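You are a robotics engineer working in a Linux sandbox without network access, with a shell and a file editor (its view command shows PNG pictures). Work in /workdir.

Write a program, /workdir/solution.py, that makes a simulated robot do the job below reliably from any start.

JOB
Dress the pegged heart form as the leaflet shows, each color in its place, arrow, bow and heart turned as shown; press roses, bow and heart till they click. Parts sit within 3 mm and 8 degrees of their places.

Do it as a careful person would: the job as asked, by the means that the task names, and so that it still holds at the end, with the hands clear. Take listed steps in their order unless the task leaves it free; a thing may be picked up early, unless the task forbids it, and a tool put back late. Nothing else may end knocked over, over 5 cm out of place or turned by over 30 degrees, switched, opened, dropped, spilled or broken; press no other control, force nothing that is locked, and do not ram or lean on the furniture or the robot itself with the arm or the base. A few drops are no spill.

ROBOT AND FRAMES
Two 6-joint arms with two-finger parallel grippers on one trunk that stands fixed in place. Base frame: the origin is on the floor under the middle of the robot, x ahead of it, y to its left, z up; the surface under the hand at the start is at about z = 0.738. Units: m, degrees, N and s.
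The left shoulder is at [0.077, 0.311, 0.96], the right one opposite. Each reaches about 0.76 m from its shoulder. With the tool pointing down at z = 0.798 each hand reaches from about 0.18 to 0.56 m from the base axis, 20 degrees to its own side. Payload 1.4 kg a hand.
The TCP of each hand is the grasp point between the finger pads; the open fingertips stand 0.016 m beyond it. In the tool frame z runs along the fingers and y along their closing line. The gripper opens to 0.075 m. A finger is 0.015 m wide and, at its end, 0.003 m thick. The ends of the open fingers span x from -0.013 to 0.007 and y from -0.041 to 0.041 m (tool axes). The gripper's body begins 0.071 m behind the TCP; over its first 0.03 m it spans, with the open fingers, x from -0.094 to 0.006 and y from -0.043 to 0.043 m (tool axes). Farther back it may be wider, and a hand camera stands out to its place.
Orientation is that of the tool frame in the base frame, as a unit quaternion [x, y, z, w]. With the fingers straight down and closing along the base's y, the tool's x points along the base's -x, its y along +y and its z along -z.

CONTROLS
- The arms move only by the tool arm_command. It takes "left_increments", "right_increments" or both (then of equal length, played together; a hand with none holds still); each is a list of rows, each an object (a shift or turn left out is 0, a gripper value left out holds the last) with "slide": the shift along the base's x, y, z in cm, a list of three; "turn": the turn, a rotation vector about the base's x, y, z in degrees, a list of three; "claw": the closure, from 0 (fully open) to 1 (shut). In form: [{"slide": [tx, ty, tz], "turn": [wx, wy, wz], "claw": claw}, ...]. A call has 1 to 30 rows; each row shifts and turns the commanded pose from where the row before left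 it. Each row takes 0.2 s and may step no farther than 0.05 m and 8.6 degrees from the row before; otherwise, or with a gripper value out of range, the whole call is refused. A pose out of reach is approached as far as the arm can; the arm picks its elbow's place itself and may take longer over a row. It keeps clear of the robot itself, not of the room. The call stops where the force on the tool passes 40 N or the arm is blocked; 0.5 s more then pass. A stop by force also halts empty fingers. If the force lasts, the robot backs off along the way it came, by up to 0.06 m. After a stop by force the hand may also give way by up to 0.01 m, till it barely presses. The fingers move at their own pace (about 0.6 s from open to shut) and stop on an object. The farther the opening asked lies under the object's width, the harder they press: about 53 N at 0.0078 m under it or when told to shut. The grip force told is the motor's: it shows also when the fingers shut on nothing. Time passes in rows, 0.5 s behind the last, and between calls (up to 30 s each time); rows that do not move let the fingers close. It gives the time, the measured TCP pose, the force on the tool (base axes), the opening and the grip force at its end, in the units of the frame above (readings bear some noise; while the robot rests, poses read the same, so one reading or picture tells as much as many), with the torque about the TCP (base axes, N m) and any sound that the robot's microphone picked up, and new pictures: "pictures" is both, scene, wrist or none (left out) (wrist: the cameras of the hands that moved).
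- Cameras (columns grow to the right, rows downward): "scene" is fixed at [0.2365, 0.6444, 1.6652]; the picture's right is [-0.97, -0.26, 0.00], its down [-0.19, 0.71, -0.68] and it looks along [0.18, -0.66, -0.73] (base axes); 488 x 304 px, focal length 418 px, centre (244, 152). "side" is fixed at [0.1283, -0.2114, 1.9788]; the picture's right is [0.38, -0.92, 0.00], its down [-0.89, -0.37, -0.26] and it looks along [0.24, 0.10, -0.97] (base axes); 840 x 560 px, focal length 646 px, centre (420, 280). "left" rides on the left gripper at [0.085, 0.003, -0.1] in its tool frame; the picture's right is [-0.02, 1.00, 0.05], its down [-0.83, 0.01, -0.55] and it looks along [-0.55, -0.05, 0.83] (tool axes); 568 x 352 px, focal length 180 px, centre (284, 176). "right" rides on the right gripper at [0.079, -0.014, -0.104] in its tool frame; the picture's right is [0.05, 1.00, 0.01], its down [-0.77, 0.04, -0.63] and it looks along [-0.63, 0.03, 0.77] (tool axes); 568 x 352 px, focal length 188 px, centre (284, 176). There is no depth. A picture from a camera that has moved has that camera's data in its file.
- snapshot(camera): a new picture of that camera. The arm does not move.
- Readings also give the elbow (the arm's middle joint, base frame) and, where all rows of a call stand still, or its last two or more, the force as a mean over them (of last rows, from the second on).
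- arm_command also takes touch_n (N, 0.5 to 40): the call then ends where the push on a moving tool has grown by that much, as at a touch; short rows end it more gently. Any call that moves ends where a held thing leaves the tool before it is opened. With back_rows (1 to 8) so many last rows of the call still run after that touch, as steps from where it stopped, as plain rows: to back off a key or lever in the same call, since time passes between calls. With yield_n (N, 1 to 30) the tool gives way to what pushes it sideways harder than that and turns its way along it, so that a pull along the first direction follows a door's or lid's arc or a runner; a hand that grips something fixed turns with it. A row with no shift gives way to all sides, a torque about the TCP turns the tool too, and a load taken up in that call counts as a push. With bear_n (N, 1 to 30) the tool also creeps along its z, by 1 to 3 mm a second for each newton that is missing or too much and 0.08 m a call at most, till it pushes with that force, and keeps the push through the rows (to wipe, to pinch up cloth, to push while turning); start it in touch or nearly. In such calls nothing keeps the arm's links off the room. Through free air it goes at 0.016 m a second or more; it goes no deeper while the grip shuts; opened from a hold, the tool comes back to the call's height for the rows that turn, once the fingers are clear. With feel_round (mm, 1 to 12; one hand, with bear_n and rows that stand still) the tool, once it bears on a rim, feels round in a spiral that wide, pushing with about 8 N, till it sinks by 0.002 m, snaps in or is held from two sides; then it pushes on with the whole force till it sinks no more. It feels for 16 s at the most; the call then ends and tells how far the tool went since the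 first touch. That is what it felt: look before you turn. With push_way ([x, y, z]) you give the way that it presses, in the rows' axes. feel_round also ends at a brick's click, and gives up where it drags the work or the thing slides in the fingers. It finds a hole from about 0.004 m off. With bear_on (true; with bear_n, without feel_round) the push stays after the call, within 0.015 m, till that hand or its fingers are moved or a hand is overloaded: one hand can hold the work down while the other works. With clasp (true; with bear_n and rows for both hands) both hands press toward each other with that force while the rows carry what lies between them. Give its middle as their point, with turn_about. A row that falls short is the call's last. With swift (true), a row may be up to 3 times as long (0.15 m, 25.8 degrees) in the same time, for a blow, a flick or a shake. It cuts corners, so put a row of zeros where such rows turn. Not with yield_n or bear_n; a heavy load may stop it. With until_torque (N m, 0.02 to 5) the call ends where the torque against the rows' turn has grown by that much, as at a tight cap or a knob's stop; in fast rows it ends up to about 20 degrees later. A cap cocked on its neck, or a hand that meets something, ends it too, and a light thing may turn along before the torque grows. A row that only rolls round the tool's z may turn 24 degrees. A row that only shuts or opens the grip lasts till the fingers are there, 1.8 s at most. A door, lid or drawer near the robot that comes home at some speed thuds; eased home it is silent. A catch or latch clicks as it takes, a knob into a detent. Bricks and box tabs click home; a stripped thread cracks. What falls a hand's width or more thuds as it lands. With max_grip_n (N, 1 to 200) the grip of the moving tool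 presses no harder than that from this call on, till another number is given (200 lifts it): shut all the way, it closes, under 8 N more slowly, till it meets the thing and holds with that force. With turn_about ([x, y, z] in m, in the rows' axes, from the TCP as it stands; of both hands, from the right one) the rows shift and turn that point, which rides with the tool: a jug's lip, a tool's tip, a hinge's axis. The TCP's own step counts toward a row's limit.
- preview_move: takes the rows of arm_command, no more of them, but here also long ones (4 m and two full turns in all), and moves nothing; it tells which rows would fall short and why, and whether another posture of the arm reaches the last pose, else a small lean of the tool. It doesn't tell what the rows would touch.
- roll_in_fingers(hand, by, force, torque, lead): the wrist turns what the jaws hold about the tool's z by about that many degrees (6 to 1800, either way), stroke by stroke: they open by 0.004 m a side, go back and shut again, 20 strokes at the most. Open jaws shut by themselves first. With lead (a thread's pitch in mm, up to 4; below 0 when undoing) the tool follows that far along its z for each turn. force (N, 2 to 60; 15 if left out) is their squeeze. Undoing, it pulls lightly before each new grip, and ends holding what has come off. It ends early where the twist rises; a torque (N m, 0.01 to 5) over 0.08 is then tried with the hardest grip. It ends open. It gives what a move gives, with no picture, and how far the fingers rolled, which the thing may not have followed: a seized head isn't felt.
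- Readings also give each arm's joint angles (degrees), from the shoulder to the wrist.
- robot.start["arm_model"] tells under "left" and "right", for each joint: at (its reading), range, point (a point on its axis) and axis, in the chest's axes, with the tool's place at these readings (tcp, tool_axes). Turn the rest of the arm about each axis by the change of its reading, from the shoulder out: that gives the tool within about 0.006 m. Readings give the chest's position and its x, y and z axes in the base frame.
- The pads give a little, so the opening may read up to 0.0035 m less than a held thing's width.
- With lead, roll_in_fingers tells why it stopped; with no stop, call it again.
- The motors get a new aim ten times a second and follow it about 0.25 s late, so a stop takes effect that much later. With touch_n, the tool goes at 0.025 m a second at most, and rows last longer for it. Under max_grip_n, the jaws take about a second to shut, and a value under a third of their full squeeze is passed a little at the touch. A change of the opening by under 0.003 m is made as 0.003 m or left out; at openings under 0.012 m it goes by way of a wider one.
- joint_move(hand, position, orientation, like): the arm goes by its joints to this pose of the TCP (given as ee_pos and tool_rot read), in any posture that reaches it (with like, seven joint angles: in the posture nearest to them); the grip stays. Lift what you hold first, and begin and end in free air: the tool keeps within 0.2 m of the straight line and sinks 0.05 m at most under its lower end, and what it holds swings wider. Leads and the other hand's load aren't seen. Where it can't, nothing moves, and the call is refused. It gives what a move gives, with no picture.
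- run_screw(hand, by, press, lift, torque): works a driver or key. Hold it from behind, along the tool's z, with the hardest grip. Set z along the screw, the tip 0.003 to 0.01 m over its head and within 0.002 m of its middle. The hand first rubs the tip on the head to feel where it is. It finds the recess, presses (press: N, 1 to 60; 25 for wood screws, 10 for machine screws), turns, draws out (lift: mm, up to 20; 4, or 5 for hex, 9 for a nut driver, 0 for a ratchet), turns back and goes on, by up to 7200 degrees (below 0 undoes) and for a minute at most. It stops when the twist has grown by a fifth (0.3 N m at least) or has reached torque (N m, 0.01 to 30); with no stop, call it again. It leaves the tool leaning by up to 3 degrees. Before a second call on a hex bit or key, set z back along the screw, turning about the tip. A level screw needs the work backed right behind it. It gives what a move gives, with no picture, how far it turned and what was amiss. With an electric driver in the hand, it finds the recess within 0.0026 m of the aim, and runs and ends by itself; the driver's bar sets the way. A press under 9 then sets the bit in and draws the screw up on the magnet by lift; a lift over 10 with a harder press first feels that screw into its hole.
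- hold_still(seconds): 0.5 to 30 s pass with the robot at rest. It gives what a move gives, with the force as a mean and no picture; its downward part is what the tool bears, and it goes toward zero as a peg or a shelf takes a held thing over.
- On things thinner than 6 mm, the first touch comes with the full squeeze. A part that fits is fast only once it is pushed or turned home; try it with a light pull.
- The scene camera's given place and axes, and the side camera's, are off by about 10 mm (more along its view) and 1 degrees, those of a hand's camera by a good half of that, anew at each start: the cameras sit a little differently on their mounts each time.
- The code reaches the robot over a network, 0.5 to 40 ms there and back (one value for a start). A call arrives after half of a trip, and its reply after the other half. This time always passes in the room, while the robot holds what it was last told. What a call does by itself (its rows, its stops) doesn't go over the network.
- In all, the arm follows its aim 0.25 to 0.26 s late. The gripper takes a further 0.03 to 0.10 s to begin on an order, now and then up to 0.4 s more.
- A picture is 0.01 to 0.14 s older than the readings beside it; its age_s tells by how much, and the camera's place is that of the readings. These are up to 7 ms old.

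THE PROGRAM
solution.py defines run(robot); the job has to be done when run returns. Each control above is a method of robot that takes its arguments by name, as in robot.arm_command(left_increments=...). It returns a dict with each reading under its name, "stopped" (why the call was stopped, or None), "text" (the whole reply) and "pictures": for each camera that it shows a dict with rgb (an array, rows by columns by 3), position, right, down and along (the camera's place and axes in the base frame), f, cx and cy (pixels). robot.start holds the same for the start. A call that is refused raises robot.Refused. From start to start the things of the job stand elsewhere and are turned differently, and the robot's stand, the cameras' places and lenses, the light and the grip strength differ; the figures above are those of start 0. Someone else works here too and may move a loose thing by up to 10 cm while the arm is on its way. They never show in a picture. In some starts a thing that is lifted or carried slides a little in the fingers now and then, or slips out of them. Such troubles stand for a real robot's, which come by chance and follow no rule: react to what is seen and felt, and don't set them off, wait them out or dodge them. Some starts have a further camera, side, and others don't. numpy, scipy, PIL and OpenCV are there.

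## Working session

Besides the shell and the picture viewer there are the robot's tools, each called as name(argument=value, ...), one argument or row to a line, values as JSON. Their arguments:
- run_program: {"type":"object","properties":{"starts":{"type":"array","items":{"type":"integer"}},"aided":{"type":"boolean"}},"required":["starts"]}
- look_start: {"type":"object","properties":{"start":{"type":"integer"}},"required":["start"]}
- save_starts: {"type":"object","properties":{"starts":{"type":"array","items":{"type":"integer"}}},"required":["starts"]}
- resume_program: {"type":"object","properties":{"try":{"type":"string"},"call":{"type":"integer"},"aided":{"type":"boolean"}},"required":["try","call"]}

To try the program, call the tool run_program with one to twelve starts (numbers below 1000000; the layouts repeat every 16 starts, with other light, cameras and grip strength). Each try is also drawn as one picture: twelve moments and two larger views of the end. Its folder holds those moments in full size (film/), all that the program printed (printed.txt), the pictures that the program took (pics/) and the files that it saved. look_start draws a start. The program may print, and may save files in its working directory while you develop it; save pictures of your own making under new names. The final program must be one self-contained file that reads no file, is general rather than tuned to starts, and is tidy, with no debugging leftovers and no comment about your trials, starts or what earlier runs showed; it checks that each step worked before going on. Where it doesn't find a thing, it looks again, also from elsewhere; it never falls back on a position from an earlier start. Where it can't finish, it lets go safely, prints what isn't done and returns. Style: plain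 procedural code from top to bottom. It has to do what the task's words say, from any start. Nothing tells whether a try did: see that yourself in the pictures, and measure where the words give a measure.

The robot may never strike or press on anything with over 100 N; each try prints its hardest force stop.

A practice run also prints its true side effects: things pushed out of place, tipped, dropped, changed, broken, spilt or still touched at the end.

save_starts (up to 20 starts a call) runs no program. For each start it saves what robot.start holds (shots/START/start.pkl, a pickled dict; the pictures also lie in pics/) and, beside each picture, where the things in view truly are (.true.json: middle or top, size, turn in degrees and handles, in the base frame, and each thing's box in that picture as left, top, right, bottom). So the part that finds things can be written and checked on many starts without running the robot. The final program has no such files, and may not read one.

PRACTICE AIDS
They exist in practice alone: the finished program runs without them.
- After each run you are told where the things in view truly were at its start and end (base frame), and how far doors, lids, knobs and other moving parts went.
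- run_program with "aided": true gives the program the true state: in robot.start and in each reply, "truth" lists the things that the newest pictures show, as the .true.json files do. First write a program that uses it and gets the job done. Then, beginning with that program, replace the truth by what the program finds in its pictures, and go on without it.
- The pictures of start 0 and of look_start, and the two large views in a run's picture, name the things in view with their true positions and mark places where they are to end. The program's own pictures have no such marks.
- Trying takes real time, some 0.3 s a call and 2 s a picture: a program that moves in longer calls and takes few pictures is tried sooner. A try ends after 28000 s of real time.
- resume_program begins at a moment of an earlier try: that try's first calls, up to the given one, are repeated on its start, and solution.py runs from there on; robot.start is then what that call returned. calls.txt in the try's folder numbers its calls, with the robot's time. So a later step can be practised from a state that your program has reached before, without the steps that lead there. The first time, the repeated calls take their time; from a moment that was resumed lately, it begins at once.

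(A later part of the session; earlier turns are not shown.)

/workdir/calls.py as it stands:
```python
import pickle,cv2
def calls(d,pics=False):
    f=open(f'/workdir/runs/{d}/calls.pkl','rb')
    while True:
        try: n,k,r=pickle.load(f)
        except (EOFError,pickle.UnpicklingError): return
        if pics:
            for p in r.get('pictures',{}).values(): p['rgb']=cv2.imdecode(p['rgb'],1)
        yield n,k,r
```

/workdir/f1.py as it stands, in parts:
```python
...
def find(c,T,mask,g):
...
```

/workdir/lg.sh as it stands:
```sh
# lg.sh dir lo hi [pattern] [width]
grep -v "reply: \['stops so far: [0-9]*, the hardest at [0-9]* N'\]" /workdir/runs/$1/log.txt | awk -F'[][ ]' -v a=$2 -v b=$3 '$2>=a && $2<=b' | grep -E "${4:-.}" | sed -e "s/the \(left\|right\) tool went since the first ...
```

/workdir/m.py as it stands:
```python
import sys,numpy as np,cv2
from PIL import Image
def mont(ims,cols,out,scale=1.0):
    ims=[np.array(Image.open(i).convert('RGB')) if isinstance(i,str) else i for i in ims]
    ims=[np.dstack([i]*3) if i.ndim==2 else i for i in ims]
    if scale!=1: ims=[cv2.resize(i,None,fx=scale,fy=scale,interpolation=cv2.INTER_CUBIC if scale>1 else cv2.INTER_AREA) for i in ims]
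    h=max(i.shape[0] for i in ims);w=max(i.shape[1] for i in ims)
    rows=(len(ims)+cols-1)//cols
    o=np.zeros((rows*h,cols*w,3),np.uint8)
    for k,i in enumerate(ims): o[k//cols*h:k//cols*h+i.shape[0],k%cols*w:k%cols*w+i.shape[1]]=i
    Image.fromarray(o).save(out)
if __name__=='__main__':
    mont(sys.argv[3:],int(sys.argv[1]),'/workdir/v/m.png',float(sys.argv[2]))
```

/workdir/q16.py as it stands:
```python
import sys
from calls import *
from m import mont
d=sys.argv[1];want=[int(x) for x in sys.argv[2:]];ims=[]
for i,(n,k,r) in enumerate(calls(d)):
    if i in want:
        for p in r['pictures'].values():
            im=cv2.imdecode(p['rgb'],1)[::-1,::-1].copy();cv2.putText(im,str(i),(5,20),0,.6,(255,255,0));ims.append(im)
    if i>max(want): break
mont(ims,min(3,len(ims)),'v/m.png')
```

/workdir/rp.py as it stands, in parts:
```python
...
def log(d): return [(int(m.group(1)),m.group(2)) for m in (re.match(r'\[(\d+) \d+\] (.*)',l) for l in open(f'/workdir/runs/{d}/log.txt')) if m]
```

```bash
cd /workdir; ./lg.sh 031_start1608 423 520 . 150 | head -64; rm -f v/m.png; python3 q16.py 031_start1608 $(./lg.sh 031_start1608 423 830 'before|LOWERED' | awk -F'[][ ]' '{print $2}' | head -9)
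```

```text
[423 912] mounted bow 1 [0.] 0.7345
[423 912] ===== heart [ 46.16 -22.53] R tilt25>25 roll-23>-38 w45 x-6 bank0 =1.3
[427 922] sight [-0.7 -0.42 -0.07] 0.8505 [ 0.47 -0.7 -0.91 0.6 ] 0.988
[428 924] sight [-0.3 0.22 -0.18] 0.8551 [ 0.75 -0.03 -0.72 0.08] 1.0
[429 926] sight [ 0.04 -0.24 0.09] 0.8184 [ 1.39 -0.69 -0.57 0.64] 1.0
[429 926] down [-5.32 -0.9 -2.13 -0.04 0.5 -0.92]
[430 927] steered 1 [0. 0.6 0. 0.28 0.24 0.56]
[431 929] grip [-0.31 0.4 -0.26] 0.8729 [ 0.4 0.56 -0.81 -0. 0.21 0.18] 0.9831 slide 0.9164 0.0449 
[434 935] grip [ 0.08 -0.27 0.06] 0.8874 [ 1.73 -0.49 -0.94 -0. 0.02 1.37] 0.9167 slide 1.174 0.0449 
[434 935] form [ 2.36 -2.38 -0.7 -0.15 0.23 -0.06] 0.8414
[435 937] grip [0. 0. 0.] 0.936 [-1.86 0.14 1.07 0. 0.23 0.21] 0.9677 slide 0.3704 0.0449 
[435 937] form [-2.05 2.92 -0.71 -0.12 0.25 0.19] 0.8386
[435 937] before [-1.11 -1.51 5.94 -0.19 0.68 0.1 ]
[439 942] steered 4 [0. 0.06 0. 0.46 0.67 0.42]
[440 945] dab [-0.7 0.05] [-0.72 -0.91 -4.23] 3.1
[445 951] pressed 38 [ 3.5 1.3 31.4] -24.3193 False
[447 955] dab [-0.67 0.45] [ 0.4 -1.64 -8.31] 1.3
[452 962] pressed 38 [ 2.5 -0.2 31.8] -24.8674 False
[454 966] dab [-0.67 0.45] [ 0.72 -1.68 -10.57] 1.6
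[459 972] pressed 38 [ 3.1 0.2 31.9] -23.4098 False
[461 976] dab [-0.67 0.45] [ 3.27 0.68 -8.82] 1.5
[466 983] pressed 38 [ 3.3 1.4 32.5] -21.5381 False
[468 987] dab [-0.67 0.45] [ 4.86 1.4 -7.83] 1.2
[469 989] dab [-0.67 0.45] [ 0.96 -1.21 -9.25] 0.0
[470 991] dab [-0.67 0.45] [ -4.13 -1.3 -13.41] 0.8
[475 998] pressed 38 [ 3.1 0.9 32.6] -19.5608 False
[477 1001] dab [-0.67 0.45] [ -2.52 -0.67 -13.36] 5.3
[482 1008] pressed 38 [ 2.1 0.6 32.2] -19.3431 False
[484 1012] dab [-0.67 0.45] [ 2.21 0.6 -10.05] 3.4
[485 1014] dab [-0.67 0.45] [ 1.79 0.29 -10.14] 1.8
[486 1016] dab [-0.67 0.45] [ -1.61 -1.16 -11.99] 2.7
[491 1023] pressed 38 [ 1.4 -1.2 34.1] -18.7686 False
[493 1027] dab [-0.67 0.45] [ -0.52 -1.67 -11.97] 2.2
[498 1033] pressed 38 [ 1.8 0.7 31.2] -18.558 False
[500 1037] dab [-0.67 0.45] [ 2.21 0.01 -10.22] 1.2
[501 1039] dab [-0.67 0.45] [ 1.46 -0.64 -10.37] 1.8
[502 1042] dab [-0.67 0.45] [ -2.35 -0.31 -13.16] 1.6
[507 1048] pressed 38 [ 2.8 -0.4 32.4] -18.1544 False
[509 1052] dab [-0.67 0.45] [ -0.68 -0.81 -12.08] 1.8
[510 1054] lowered [0.2 0.07 0.72] 0 [-3.8 -2.1 1.2]
[511 1072] reply: [' [-0.0001, 0.0006, -0.0003]']
[511 1072] felt [ 3.11 -0.98 -1.29] 0
[513 1074] grip [0.47 0.1 0.37] 0.9319 [ 1.42 1.22 0.85 0. -0.01 -0. ] 0.0508 slide 2.3486 0.0449 
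[513 1074] form [ 0.22 0.81 -3.48 -0.25 0.3 0.06] 0.7951
[513 1074] LOWERED 0 [ 3.01 -2.15 1.36 -0.17 1.79 0.55] [-1.5 -1.4 3.9]
[514 1076] grip [ 0.56 -0.62 0.46] 0.9423 [-1.24 -0.22 -1.04 -0. 0.01 -1.46] 0.05 slide 1.8956 0.0449 
[514 1076] form [-1. -1.11 -1.64 -0.29 0.31 -0.04] 0.8072
[514 1076] before [-1.6 -1.71 -0.01 -0.14 0.79 -1.4 ]
[516 1078] steered 2 [0. 0.06 0. 0.4 0.04 0.02]
[517 1081] dab [-0.7 0.05] [-1.66 -0.65 -7.91] 0.4
```

View /workdir/v/m.png

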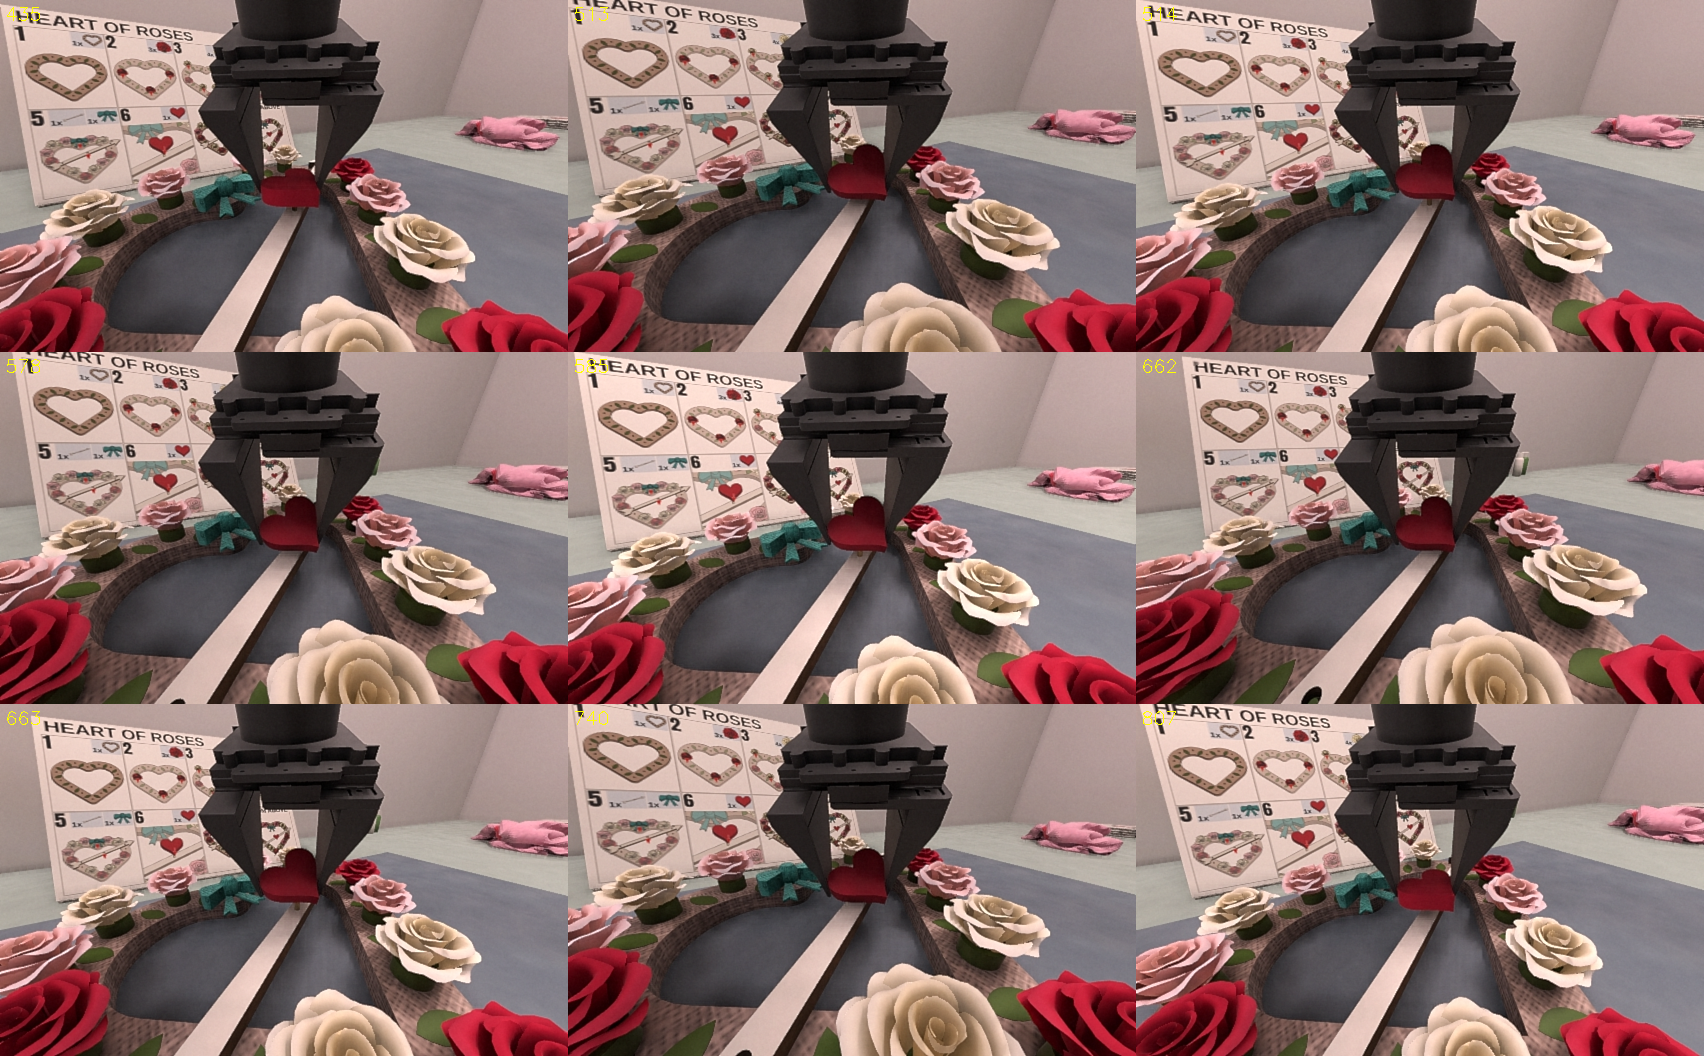

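```bash
cd /workdir; cat > q73.py <<'E'
from rp import *
what=sys.argv[1];N=int(sys.argv[2])
for p in sorted(sum([glob.glob(f'/workdir/runs/{x}_start*') for x in sys.argv[3:]],[])):
    d=p.split('/')[-1];on=False;s='';n=0
    for i,t in log(d):
        f=lambda:[float(x) for x in re.findall(r'-?\d+\.?\d*',t)]
        if t.startswith('====='):
            on=t.startswith('===== '+what);n=0
            if on: s+=' |'+re.search(r'tilt\S+',t).group()[4:]+t[t.find(' w'):t.rfind(' =')]
        elif on and n<N:
            if t.startswith('dab'): x=f();s+=f' ({x[2]:.1f},{x[3]:.1f}){x[4]:.1f}/{x[5]:.0f}';n+=1
            if t.startswith('pressed'): x=f();s+=f' P{x[0]:.0f}:{x[4]-5.5 if len(x)>4 else 0:.0f}'+'!'*('True' in t)
    print(d[9:],s)
E
python3 q73.py heart 5 029 030 031
```

```text
160  |-0>-0 w42 x-6 bank0 (-2.7,-0.3)-8.5/2 P12:-10!
162  |5>5 w44 x-6 bank0 (-3.1,0.1)-8.5/1 P12:-10!
164  |-10>-10 w41 x-6 bank0 (-2.4,-0.1)-8.0/3 P19:-11!
165  |5>5 w43 x6 bank0 (-1.7,-0.7)-7.4/0 P19:-12!
167  |5>5 w45 x-6 bank0 (-2.0,-0.3)-3.0/3 (-0.8,-0.2)-9.4/1 P12:-12!
168  |25>25 w45 x-6 bank0 (-0.6,0.7)-3.0/2 (-3.8,-1.6)-3.4/3 (0.7,0.7)-4.6/2 (-1.4,-1.4)-5.1/3 (-1.0,-1.1)-5.0/2
321  |5>5 w46 x-6 bank0 (-2.6,-0.2)-9.0/2 P19:-13!
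323  |-15>-15 w46 x0 bank0 |-0>0 w45 x-6 bank-0 (-2.2,-1.0)-9.2/2 P19:-12!
324  |-10>-10 w41 x-6 bank0 (-3.5,0.6)-2.7/5 (-0.5,1.1)-3.1/6 (-2.5,-0.1)-9.1/2 P12:-10!
326  |10>10 w47 x-7 bank0 (-2.1,-1.1)-9.2/1 P12:-12!
328  |25>25 w45 x-6 bank0 (-0.9,0.1)-2.7/2 (-0.6,0.3)-2.8/2 (-0.3,0.5)-2.8/3 (-0.6,-1.5)-7.0/1 P12:-12!
329  |-0>-0 w43 x-6 bank0 (-2.4,0.2)-8.7/4 P12:-10!
330  |-0>-0 w42 x-6 bank0 (-1.8,0.7)-1.7/7 (1.2,1.5)-1.7/8 (-0.2,-0.1)-1.6/8 (-0.3,0.1)-1.5/7 (-3.6,-0.7)-8.1/4
331  |5>5 w44 x-6 bank0 (-1.8,-0.5)-4.2/4 P12:-5 (-2.4,0.1)-5.1/4 P12:-4 (-1.6,0.4)-5.2/4 (-1.0,0.6)-5.2/6 (1.9,0.1)-4.8/6
332  |10>10 w42 x-6 bank0 (-2.4,-0.0)-4.2/4 P12:-5 (2.0,1.0)-4.5/5 (-2.9,1.6)-4.9/7 (0.8,1.1)-5.0/8 (1.0,0.8)-5.2/10
333  |-0>-0 w42 x-6 bank0 (-0.7,-0.6)-1.2/10 (4.3,-0.8)-1.3/12 (2.7,-1.2)-1.4/10 (0.0,-1.1)-1.4/13 (0.7,0.6)-1.9/13
334 
335  |5>5 w44 x-6 bank0 |5>5 w44 x6 bank0 (-2.6,-0.9)-8.7/2 P12:-12!
1601  |5>5 w46 x-7 bank0 (-2.7,-0.3)-9.2/0 P12:-12!
1603 
1606  |10>10 w47 x-7 bank0 (-0.2,0.6)-4.5/3 P38:-16 (-3.0,-0.2)-6.0/3 P12:-5 (-3.1,-0.2)-6.3/2 (-1.7,0.4)-6.4/5 (-0.2,0.9)-5.3/5
1607  |5>5 w45 x-6 bank0 (-0.8,0.9)-2.4/3 (1.0,1.1)-2.6/4 (0.9,0.9)-2.9/5 (-2.0,-1.3)-2.8/4 (1.4,-1.1)-3.1/4
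1608  |25>25 w45 x-6 bank0 (-0.7,-0.9)-4.2/3 P38:-30 (0.4,-1.6)-8.3/1 P38:-30 (0.7,-1.7)-10.6/2 P38:-29 (3.3,0.7)-8.8/2 P38:-27 (4.9,1.4)-7.8/1 |20>20 w45 x-6 bank0 (-1.2,-0.7)-3.4/2 P38:-21 (1.1,-0.8)-5.0/2 P12:-5 (0.8,-1.6)-5.4/3 (-1.4,-0.5)-11.1/1 P12:-12!
1610  |-0>-0 w42 x-6 bank0 (-2.7,-0.3)-8.2/1 P12:-10!
1611  |10>10 w44 x-6 bank0 (-1.3,-0.8)-2.9/5 (-1.3,0.2)-2.9/4 (2.1,1.3)-3.0/4 (-1.1,-0.1)-10.2/2 P19:-12!
1612  |10>10 w42 x-6 bank0 (-2.3,0.3)-4.7/5 P12:-5 (-1.1,0.0)-5.4/6 P12:-4 (-0.2,0.2)-5.8/8 (-0.6,1.3)-5.7/9 (1.1,1.0)-5.7/8
1613  |-0>-0 w42 x-6 bank0 (0.8,0.2)-2.2/6 (0.6,-1.4)-2.2/8 (1.2,-1.1)-2.4/9 (0.8,-0.3)-2.7/8 (-0.1,-0.3)-2.7/8
1614  |-0>-0 w42 x-6 bank0 (-0.9,0.5)-3.7/4 P12:-4 (-0.2,0.6)-3.7/5 (-2.3,-1.2)-10.3/2 P12:-9!
1615  |5>5 w44 x6 bank0 (-2.2,-0.6)-8.9/2 P12:-11!
334 
```

```bash
cd /workdir; python3 q73.py bow 4 029 030 031; python3 q73.py bow 100 031 | grep -E "^1611|^1606" | cut -c1-3800
```

```text
160  |15>15 w20 x0 bank0 (-1.3,-0.4)-7.7/2 P12:-9!
162  |15>15 w21 x-0 bank0 (0.4,0.4)1.0/4 (-1.3,1.1)-5.8/2 P19:-11!
164  |20>20 w20 x-0 bank0 (-1.6,-0.4)-7.7/2 P12:-10!
165  |20>20 w20 x-0 bank0 (-0.8,-0.5)-6.5/1 P12:-12!
167  |20>20 w21 x-0 bank0 (1.1,0.4)-1.1/3 (-0.6,0.2)-1.4/3 (1.6,-0.5)-1.5/4 (1.5,-0.8)-2.0/9
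168  |23>23 w21 x1 bank20 |37>37 w21 x-1 bank-20 |30>30 w21 x-0 bank-0 (-1.9,0.8)-3.8/1 P12:-10!
321  |25>25 w22 x0 bank0 (1.4,0.2)-1.0/3 (-1.2,-0.2)-9.6/3 P12:-13!
323  |10>10 w21 x0 bank0 (-0.6,-0.8)-8.8/1 P12:-13!
324  |20>20 w20 x0 bank0 (1.7,0.6)0.1/5 (1.0,0.3)0.1/6 (-2.0,-0.0)0.1/5 (0.8,1.2)-0.2/5
326  |40>40 w22 x0 bank0 (-1.7,-0.1)-2.2/4 (-0.3,0.3)-2.8/4 (-1.0,-1.1)-11.3/3 P12:-14!
328  |23>23 w21 x1 bank20 |23>23 w21 x1 bank20 |28>28 w21 x-1 bank-20 |30>30 w21 x0 bank-0 (-1.8,1.2)-7.6/1 P19:-12!
329  |10>10 w21 x-0 bank0 (-1.3,0.8)-7.9/2 P12:-10!
330  |10>10 w20 x-0 bank0 (-1.3,-0.1)-8.6/1 P19:-12!
331  |35>35 w21 x-0 bank0 |15>15 w21 x-0 bank-0 (0.0,-0.2)-0.7/4 (-1.6,-1.3)-2.2/4 (-0.4,-1.3)-2.1/5 (-0.0,-1.4)-1.9/5
332  |10>10 w20 x-0 bank0 (-1.5,0.0)-8.1/2 P19:-14!
333  |10>10 w20 x0 bank0 (-1.3,-0.1)-6.8/1 P19:-12!
334 
335  |20>20 w21 x0 bank0 (2.2,0.5)-1.9/3 (-2.1,-0.6)-3.6/4 P12:-4 (-1.4,-0.4)-7.2/1 P12:-12!
1601  |25>25 w22 x0 bank0 (-2.5,-0.1)-7.2/1 P12:-12!
1603 
1606  |40>40 w22 x-0 bank0 (-0.5,1.9)-3.7/8 P38:-17 (-3.6,-2.5)-1.9/4 (0.8,-1.3)-1.9/4 (-0.9,-0.4)-4.2/8 |35>35 w22 x-0 bank0 (-0.6,-1.8)-0.0/4 (-0.0,-0.5)-0.7/5 (0.4,-0.4)-0.9/5 (0.8,-1.7)-1.9/6
1607  |20>20 w21 x-0 bank0 (-1.3,0.2)-6.4/1 P12:-13!
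1608  |23>23 w21 x1 bank20 |23>23 w21 x1 bank20 |25>25 w21 x-0 bank-0 (0.4,-0.6)1.6/4 (0.2,-0.2)1.2/3 (-0.9,1.3)-0.4/4 (-0.1,1.0)0.8/4
1610  |10>10 w20 x-0 bank0 (-1.5,0.0)-7.2/1 P12:-13!
1611  |35>35 w21 x-0 bank0 |30>30 w21 x0 bank-0 (2.1,0.8)-0.4/3 (0.3,0.3)-0.5/3 (-1.6,-1.4)-0.5/4 (-2.2,-1.8)-2.0/6
1612  |10>10 w20 x-0 bank0 (2.9,-0.6)-0.9/6 (0.6,0.4)-1.1/6 (-1.8,0.6)-7.4/1 P12:-11!
1613  |10>10 w20 x0 bank0 (-0.8,-0.1)-7.9/1 P12:-10!
1614  |15>15 w20 x0 bank0 (-1.2,-0.5)-8.5/2 P19:-12!
1615  |20>20 w21 x0 bank0 (-1.2,-1.3)-1.5/5 (-1.2,-1.1)-8.2/0 P12:-13!
334 
1606  |40>40 w22 x-0 bank0 (-0.5,1.9)-3.7/8 P38:-17 (-3.6,-2.5)-1.9/4 (0.8,-1.3)-1.9/4 (-0.9,-0.4)-4.2/8 P12:-5 (-1.3,-1.4)-2.4/1 P12:-5 (-1.4,-1.2)-4.1/6 (2.7,1.9)-1.8/4 (-3.2,0.3)-3.4/6 (-2.2,-0.2)-3.1/1 P12:-4 (0.8,-0.2)-2.0/2 (-0.9,-0.6)-2.7/4 P12:-5 (-2.9,-3.8)-2.0/2 (4.2,-1.1)-3.0/7 P12:-3 (-1.4,-1.8)-4.1/5 (0.4,-0.8)-3.0/4 (-1.4,-1.2)-3.3/7 P12:-3 |35>35 w22 x-0 bank0 (-0.6,-1.8)-0.0/4 (-0.0,-0.5)-0.7/5 (0.4,-0.4)-0.9/5 (0.8,-1.7)-1.9/6 (-2.5,-2.7)-2.6/4 (0.2,-1.2)-1.9/6 (-3.3,-0.7)-2.0/2 P12:-3 (0.7,1.5)-2.5/9 P12:-4 (-0.2,0.4)-0.3/2 (-2.4,-0.1)-0.6/6 (-1.8,-0.8)-2.1/3 (-0.6,-0.5)-1.7/3 P12:-4 (3.8,1.7)-2.7/9 (-0.7,-2.0)-2.1/8 (2.0,-1.1)-0.7/1 (1.4,-1.4)-2.6/4 P12:-4 (0.7,-0.0)-0.5/6 (-5.9,-2.1)-2.1/2 P12:-4 (11.1,3.9)10.3/5 (-6.0,-3.7)-2.2/4 P12:-4 (0.8,-2.0)-1.2/1 (-0.5,-1.4)-0.9/5 P12:-4 (3.5,0.8)-1.1/4 (-2.0,-0.6)-3.2/6 (-2.3,1.3)-2.9/7 P12:-4 (1.7,3.0)-3.3/10 P12:-5 (-2.3,-1.1)-1.0/4 (0.3,-0.3)-3.5/7 P12:-3 (-4.4,0.1)-3.3/6 (-0.1,-0.7)-1.1/2 (-0.0,-0.7)-1.7/4 P12:-5 (-6.3,-1.2)-2.7/3 (-3.1,-0.1)-2.9/4 (-2.1,0.2)-1.4/5 (-0.6,2.7)-6.0/5 P38:-26!
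1611  |35>35 w21 x-0 bank0 |30>30 w21 x0 bank-0 (2.1,0.8)-0.4/3 (0.3,0.3)-0.5/3 (-1.6,-1.4)-0.5/4 (-2.2,-1.8)-2.0/6 (-0.4,-1.3)-1.3/3 (3.3,-0.4)-1.2/5 (-0.6,-1.3)-1.8/3 (0.0,-1.2)-1.7/3 (2.6,-0.5)-0.9/3 (0.1,-1.2)-0.6/4 (-3.1,-1.0)-0.8/5 (-0.3,1.2)-1.1/6 (-0.8,1.1)-2.5/7 (-0.1,-0.3)-1.9/4 (-0.2,-2.0)-2.2/4 (1.1,-1.7)-1.5/4 (1.8,0.7)-0.6/3 (-1.0,-0.0)-0.8/3 (0.2,-0.0)-0.6/4 (0.7,-1.6)-0.5/4 (-0.5,-2.0)-1.7/4 (0.6,-1.7)-2.0/4 (1.9,-0.7)-0.7/4 (-1.4,0.1)-1.1/4 (-1.2,1.6)-1.3/5 (2.3,2.0)-1.3/5 (0.4,1.5)-2.7/5 (-1.2,-0.5)-2.7/5 (-0.2,-0.6)-0.8/8 (-0.8,-2.5)-1.1/5 P12:-2 (0.1,-2.3)-1.3/5 P12:-3 (1.2,-1.3)-1.8/6 P12:-2 (-0.1,-0.5)-1.9/9 P12:-3 (-2.3,-2.1)-1.6/8 (0.6,0.3)-1.5/8 (0.9,-1.6)-2.3/7 (0.6,-2.3)-1.9/9 (-0.1,-2.5)-3.5/6 P12:-3 (0.4,1.5)-3.6/9 P12:-5 (-2.0,-1.1)-3.4/9 (0.8,-3.1)-3.1/7 (4.7,-2.1)-1.9/4 (2.8,-2.6)-3.8/6 P12:-5 (-7.0,-0.8)-4.0/10 P12:-4 (0.4,0.1)-1.0/4 (-2.2,-0.5)-1.2/3 (2.3,0.0)-1.2/4 (1.3,-0.6)-2.7/5 (0.7,-1.4)-2.8/4 (0.1,-1.6)-2.5/5 (-1.9,-2.1)-2.1/5 (-2.6,-1.0)-2.7/9 (-1.9,-0.5)-1.8/5 (-1.9,-0.2)-1.5/9 (-1.7,-0.2)-1.5/7 (-2.4,-0.3)-3.0/6 (-1.8,-0.3)-2.9/5 (0.7,0.2)-2.6/8 (0.8,0.2)-2.5/5 (-1.1,-0.2)-2.5/5 (-1.0,-0.0)-2.3/5 (-1.0,-0.0)-2.3/6 (-1.9,-1.8)-2.8/6 (1.0,-2.4)-1.3/5 (4.6,-1.5)-1.5/6 (-1.0,1.0)-2.8/4 (-1.6,0.8)-2.5/4 (-1.7,-2.4)-1.8/5 (-0.9,-2.6)-1.6/6 (-0.9,-2.3)-1.8/7 P12:-1 (-1.9,-2.0)-3.2/7 (1.8,3.4)-2.5/5 (0.1,3.5)-7.9/2 P26:-16!
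```

```bash
cd /workdir; ./lg.sh 031_start1611 441 584 'grip|form|LOWERED|before|steered|felt|reach' 150; ./lg.sh 031_start1606 474 714 'grip|form |LOWERED|before|steered|felt|reach|force' 150; rm -f v/m.png; cat > q74.py <<'E'
from rp import *
ims=[]
for d,ns in zip(sys.argv[1::2],sys.argv[2::2]):
    ns=[int(x) for x in ns.split(',')]
    for i,(n,k,r) in enumerate(calls(d)):
        if i in ns:
            for p in r['pictures'].values():
                im=cv2.imdecode(p['rgb'],1)[::-1,::-1][130:260,205:365];im=cv2.resize(np.uint8(255*(im/255.)**.75),None,fx=2.6,fy=2.6,interpolation=cv2.INTER_CUBIC);cv2.putText(im,f'{d[9:]} {i}',(5,20),0,.6,(255,255,0));ims.append(im)
mont(ims,min(4,len(ims)),'v/m.png')
E
f(){ ./lg.sh $1 $2 $3 'before|LOWERED' | awk -F'[][ ]' '{print $2}' | head -$4 | paste -sd,; }; python3 q74.py 031_start1611 $(f 031_start1611 441 584 4) 031_start1606 $(f 031_start1606 474 714 4)
```

```text
[448 962] steered 3 [0. 0.01 0. 0.07 0.65 0.11]
[449 964] grip [0.54 2.33 0.73] 0.7074 [-0.25 2.13 -0.34 0. 0.48 -8.8 ] 0.5564 slide 7.0007 0.0199 
[453 974] grip [-0.78 -0.09 -0.73] 0.8009 [-2.88 -1.18 0.01 0. 0.17 -0.9 ] 0.5597 slide 2.3749 0.0199 
[453 974] form [-0.55 -0.24 -0.96 0.11 -0.17 -0.23] 0.8958
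[454 976] grip [-0.77 -0.07 -0.72] 0.7588 [ 0.27 -1.09 -0.64 0. -0.39 -1.78] 0.4167 slide 1.8589 0.0199 
[454 976] form [-0.03 -0.06 -2.05 0.26 0.07 -0.03] 0.9123
[454 976] before [-3.77 -2.74 2.81 -0.83 0.62 -0.16]
[462 987] steered 7 [0. 0.05 0. 1.15 0.4 0.27]
[480 1041] reply: ["right hand out of reach, approached as far as the arm can: row 3 (row 3: the arm can't take that pose from this posture; short by 
[480 1041] felt [ 0.32 -0.85 -1.25] 0
[482 1042] grip [-0.56 0.28 -0.47] 0.4727 [ 2.59 0.91 -0.44 -0. 0.4 2.78] 0.4545 slide 1.7979 0.0199 
[482 1042] form [-0.65 0.84 -2.97 0.5 0.24 0.11] 0.9252
[482 1042] LOWERED 0 [ 2.56 -3.24 8.85 -1.83 1.55 -2.03] [ 3.4 -0.2 2.7]
[483 1044] grip [-0.78 -0.06 -0.73] 0.7821 [-0.36 -1.45 -0.41 0. -1.02 -2.44] 0.4394 slide 2.3936 0.0199 
[483 1044] form [ 0.64 -0.41 -2.13 0.18 0.1 -0.06] 0.9274
[483 1044] before [-5.35 -1.17 0.92 -0.48 1.23 -0.19]
[491 1055] steered 7 [0. 0.89 0. 1.35 0.38 0.53]
[537 1153] reply: ["right hand out of reach, approached as far as the arm can: row 3 (row 3: the arm can't take that pose from this posture; short by 
[537 1153] felt [-0.61 2.76 -1.38] 0
[539 1154] grip [-0.74 0.14 -0.68] 0.7996 [-0.28 -1.15 0.38 0. -1.3 -1.47] 0.5606 slide 1.8163 0.0196 
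[539 1154] form [-2.36 1.61 -3.59 0.39 0.37 0.2 ] 0.9054
[539 1154] LOWERED 1 [-7.02 -2.4 8.1 -0.97 4.47 -2.42] [-1.4 -0.2 0.2]
[540 1156] grip [-0.7 -0.25 -0.7 ] 0.7533 [ 0.98 -0.95 -0.26 0. -1.38 -1.45] 0.5455 slide 1.7397 0.0196 
[540 1156] form [ 1.37 -0.43 -2.58 0.38 0.36 -0.12] 0.9112
[540 1156] before [-4.51 -2.41 -0.33 1.06 1.42 -1.7 ]
[547 1165] steered 7 [0. 0.65 0. 0.14 0.04 0.49]
[485 1103] steered 6 [0. 0.14 0. 0.46 0.54 0.25]
[486 1104] grip [-0.49 1.81 -0.49] 0.575 [-0.07 -0.85 -1.43 0. 0.83 -7.6 ] 0.7273 slide 4.521 0.021 
[490 1112] grip [-0.83 -0.12 -1.28] 0.7577 [-4.61 -0.06 0.05 -0. -1.39 -0.35] 0.4167 slide 3.4957 0.021 
[490 1112] form [-0.58 -4.43 -3.96 -0.16 0.13 -0.22] 0.8879
[491 1115] grip [-0.83 0.04 -1.26] 0.7368 [ 2.9 2.64 -0.3 -0. 0.22 5.65] 0.4821 slide 5.0434 0.021 
[491 1115] form [-2.15 3.79 -2.53 0.16 -0.11 0.41] 0.5904
[491 1115] before [-26.56 -3.51 -10.47 -1.85 5.76 5.41]
[499 1127] steered 7 [0. 2.34 0. 4.49 0.58 0.5 ]
[535 1205] reply: ["right hand out of reach, approached as far as the arm can: row 3 (row 3: the arm can't take that pose from this posture; short by 
[535 1205] felt [ 0.02 1.29 -1.65] 0
[537 1206] grip [-0.39 -0.75 -0.73] 0.6422 [ 0.02 -1.73 -0.02 -0. -0.84 -4.36] 0.4452 slide 3.7462 0.021 
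[537 1206] form [-1.3 1.88 -4.46 0.07 0.51 0.23] 0.8485
[537 1206] LOWERED 0 [ 1.28 -3. 8.93 -0.54 3.88 -7.13] [ 1. -0.5 3.7]
[538 1208] grip [-0.57 -0.41 -0.91] 0.5019 [-2.36 -0.84 0.73 -0. -0.46 0.2 ] 0.4459 slide 1.4082 0.021 
[538 1208] form [-0.29 -0.56 -4.94 -0.18 0.54 -0.12] 0.8636
[538 1208] before [ 1.35 -4.46 -0.52 0.15 0.3 -0.53]
[544 1216] reply: ['the force on the tool passed its limit at 40 N (the readings are from after the stop)
[545 1217] MISHAP the force on the tool passed its limit at 40 N (the readings are from after the stop)
[548 1223] grip [-0.51 -0.37 -0.81] 0.7627 [ 2.41 0.38 -2.26 -0. -1.06 0.4 ] 0.4214 slide 2.1558 0.021 
[613 1341] form again 0.2124 [ 2.95 0.46 -764.85 0. 0. 0. ]
[622 1387] steered 5 [0. 0.78 0. 0.42 0.25 0.21]
[623 1389] grip [0.52 2.72 0.81] 0.5859 [-0.28 -0.11 0.31 0. 0.91 -8.73] 0.8054 slide 4.5678 0.0211 
[627 1396] grip [-0.97 0.15 -1.1 ] 0.6886 [-2.68 -1.43 -0.82 0. -0.52 -3.25] 0.4755 slide 3.4493 0.0211 
[627 1396] form [ 8.33 -2.68 3.95 0.22 -1.13 -0.46] 0.9094
[628 1399] grip [-0.9 -0.16 -1.02] 0.7402 [ 1.8 0.21 -0.95 -0. 0.22 0.61] 0.6 slide 0.4532 0.0211 
[628 1399] form [-6.47 2.36 -2.67 -0.03 0.12 0.37] 0.843
[628 1399] before [-19.68 -9.32 -9.09 -1.38 3.01 -0.29]
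[636 1410] steered 7 [0. 2.71 0. 4.53 3.86 0.63]
[662 1475] reply: ["right hand out of reach, approached as far as the arm can: row 3 (row 3: the arm can't take that pose from this posture; short by 
[662 1475] felt [ 0.07 2.39 -0.3 ] 0
[664 1476] grip [-0.04 0.95 0.05] 0.434 [-2.88 -0.84 0.63 0. 1.08 -4.68] 0.2657 slide 2.9651 0.0211 
[664 1476] form [-0.51 2.13 -2.55 0.17 0.11 0.19] 0.8983
[664 1476] LOWERED 0 [ 1.91 -0.42 9.72 1.45 -0.59 -2.84] [ 0.9 -0.4 1.6]
[665 1478] grip [-0.24 0.64 -0.19] 0.6674 [-1.35 -1.42 -0.3 0. 1.41 -3.47] 0.3803 slide 3.3033 0.0213 
[665 1478] form [ 1.33 -2.19 -3.59 0.24 0.17 -0.24] 0.6659
[665 1478] before [-28.15 -5.08 -10.86 -0.75 4.52 -0.12]
[673 1490] steered 7 [0. 2.05 0. 6.85 3. 0.53]
```

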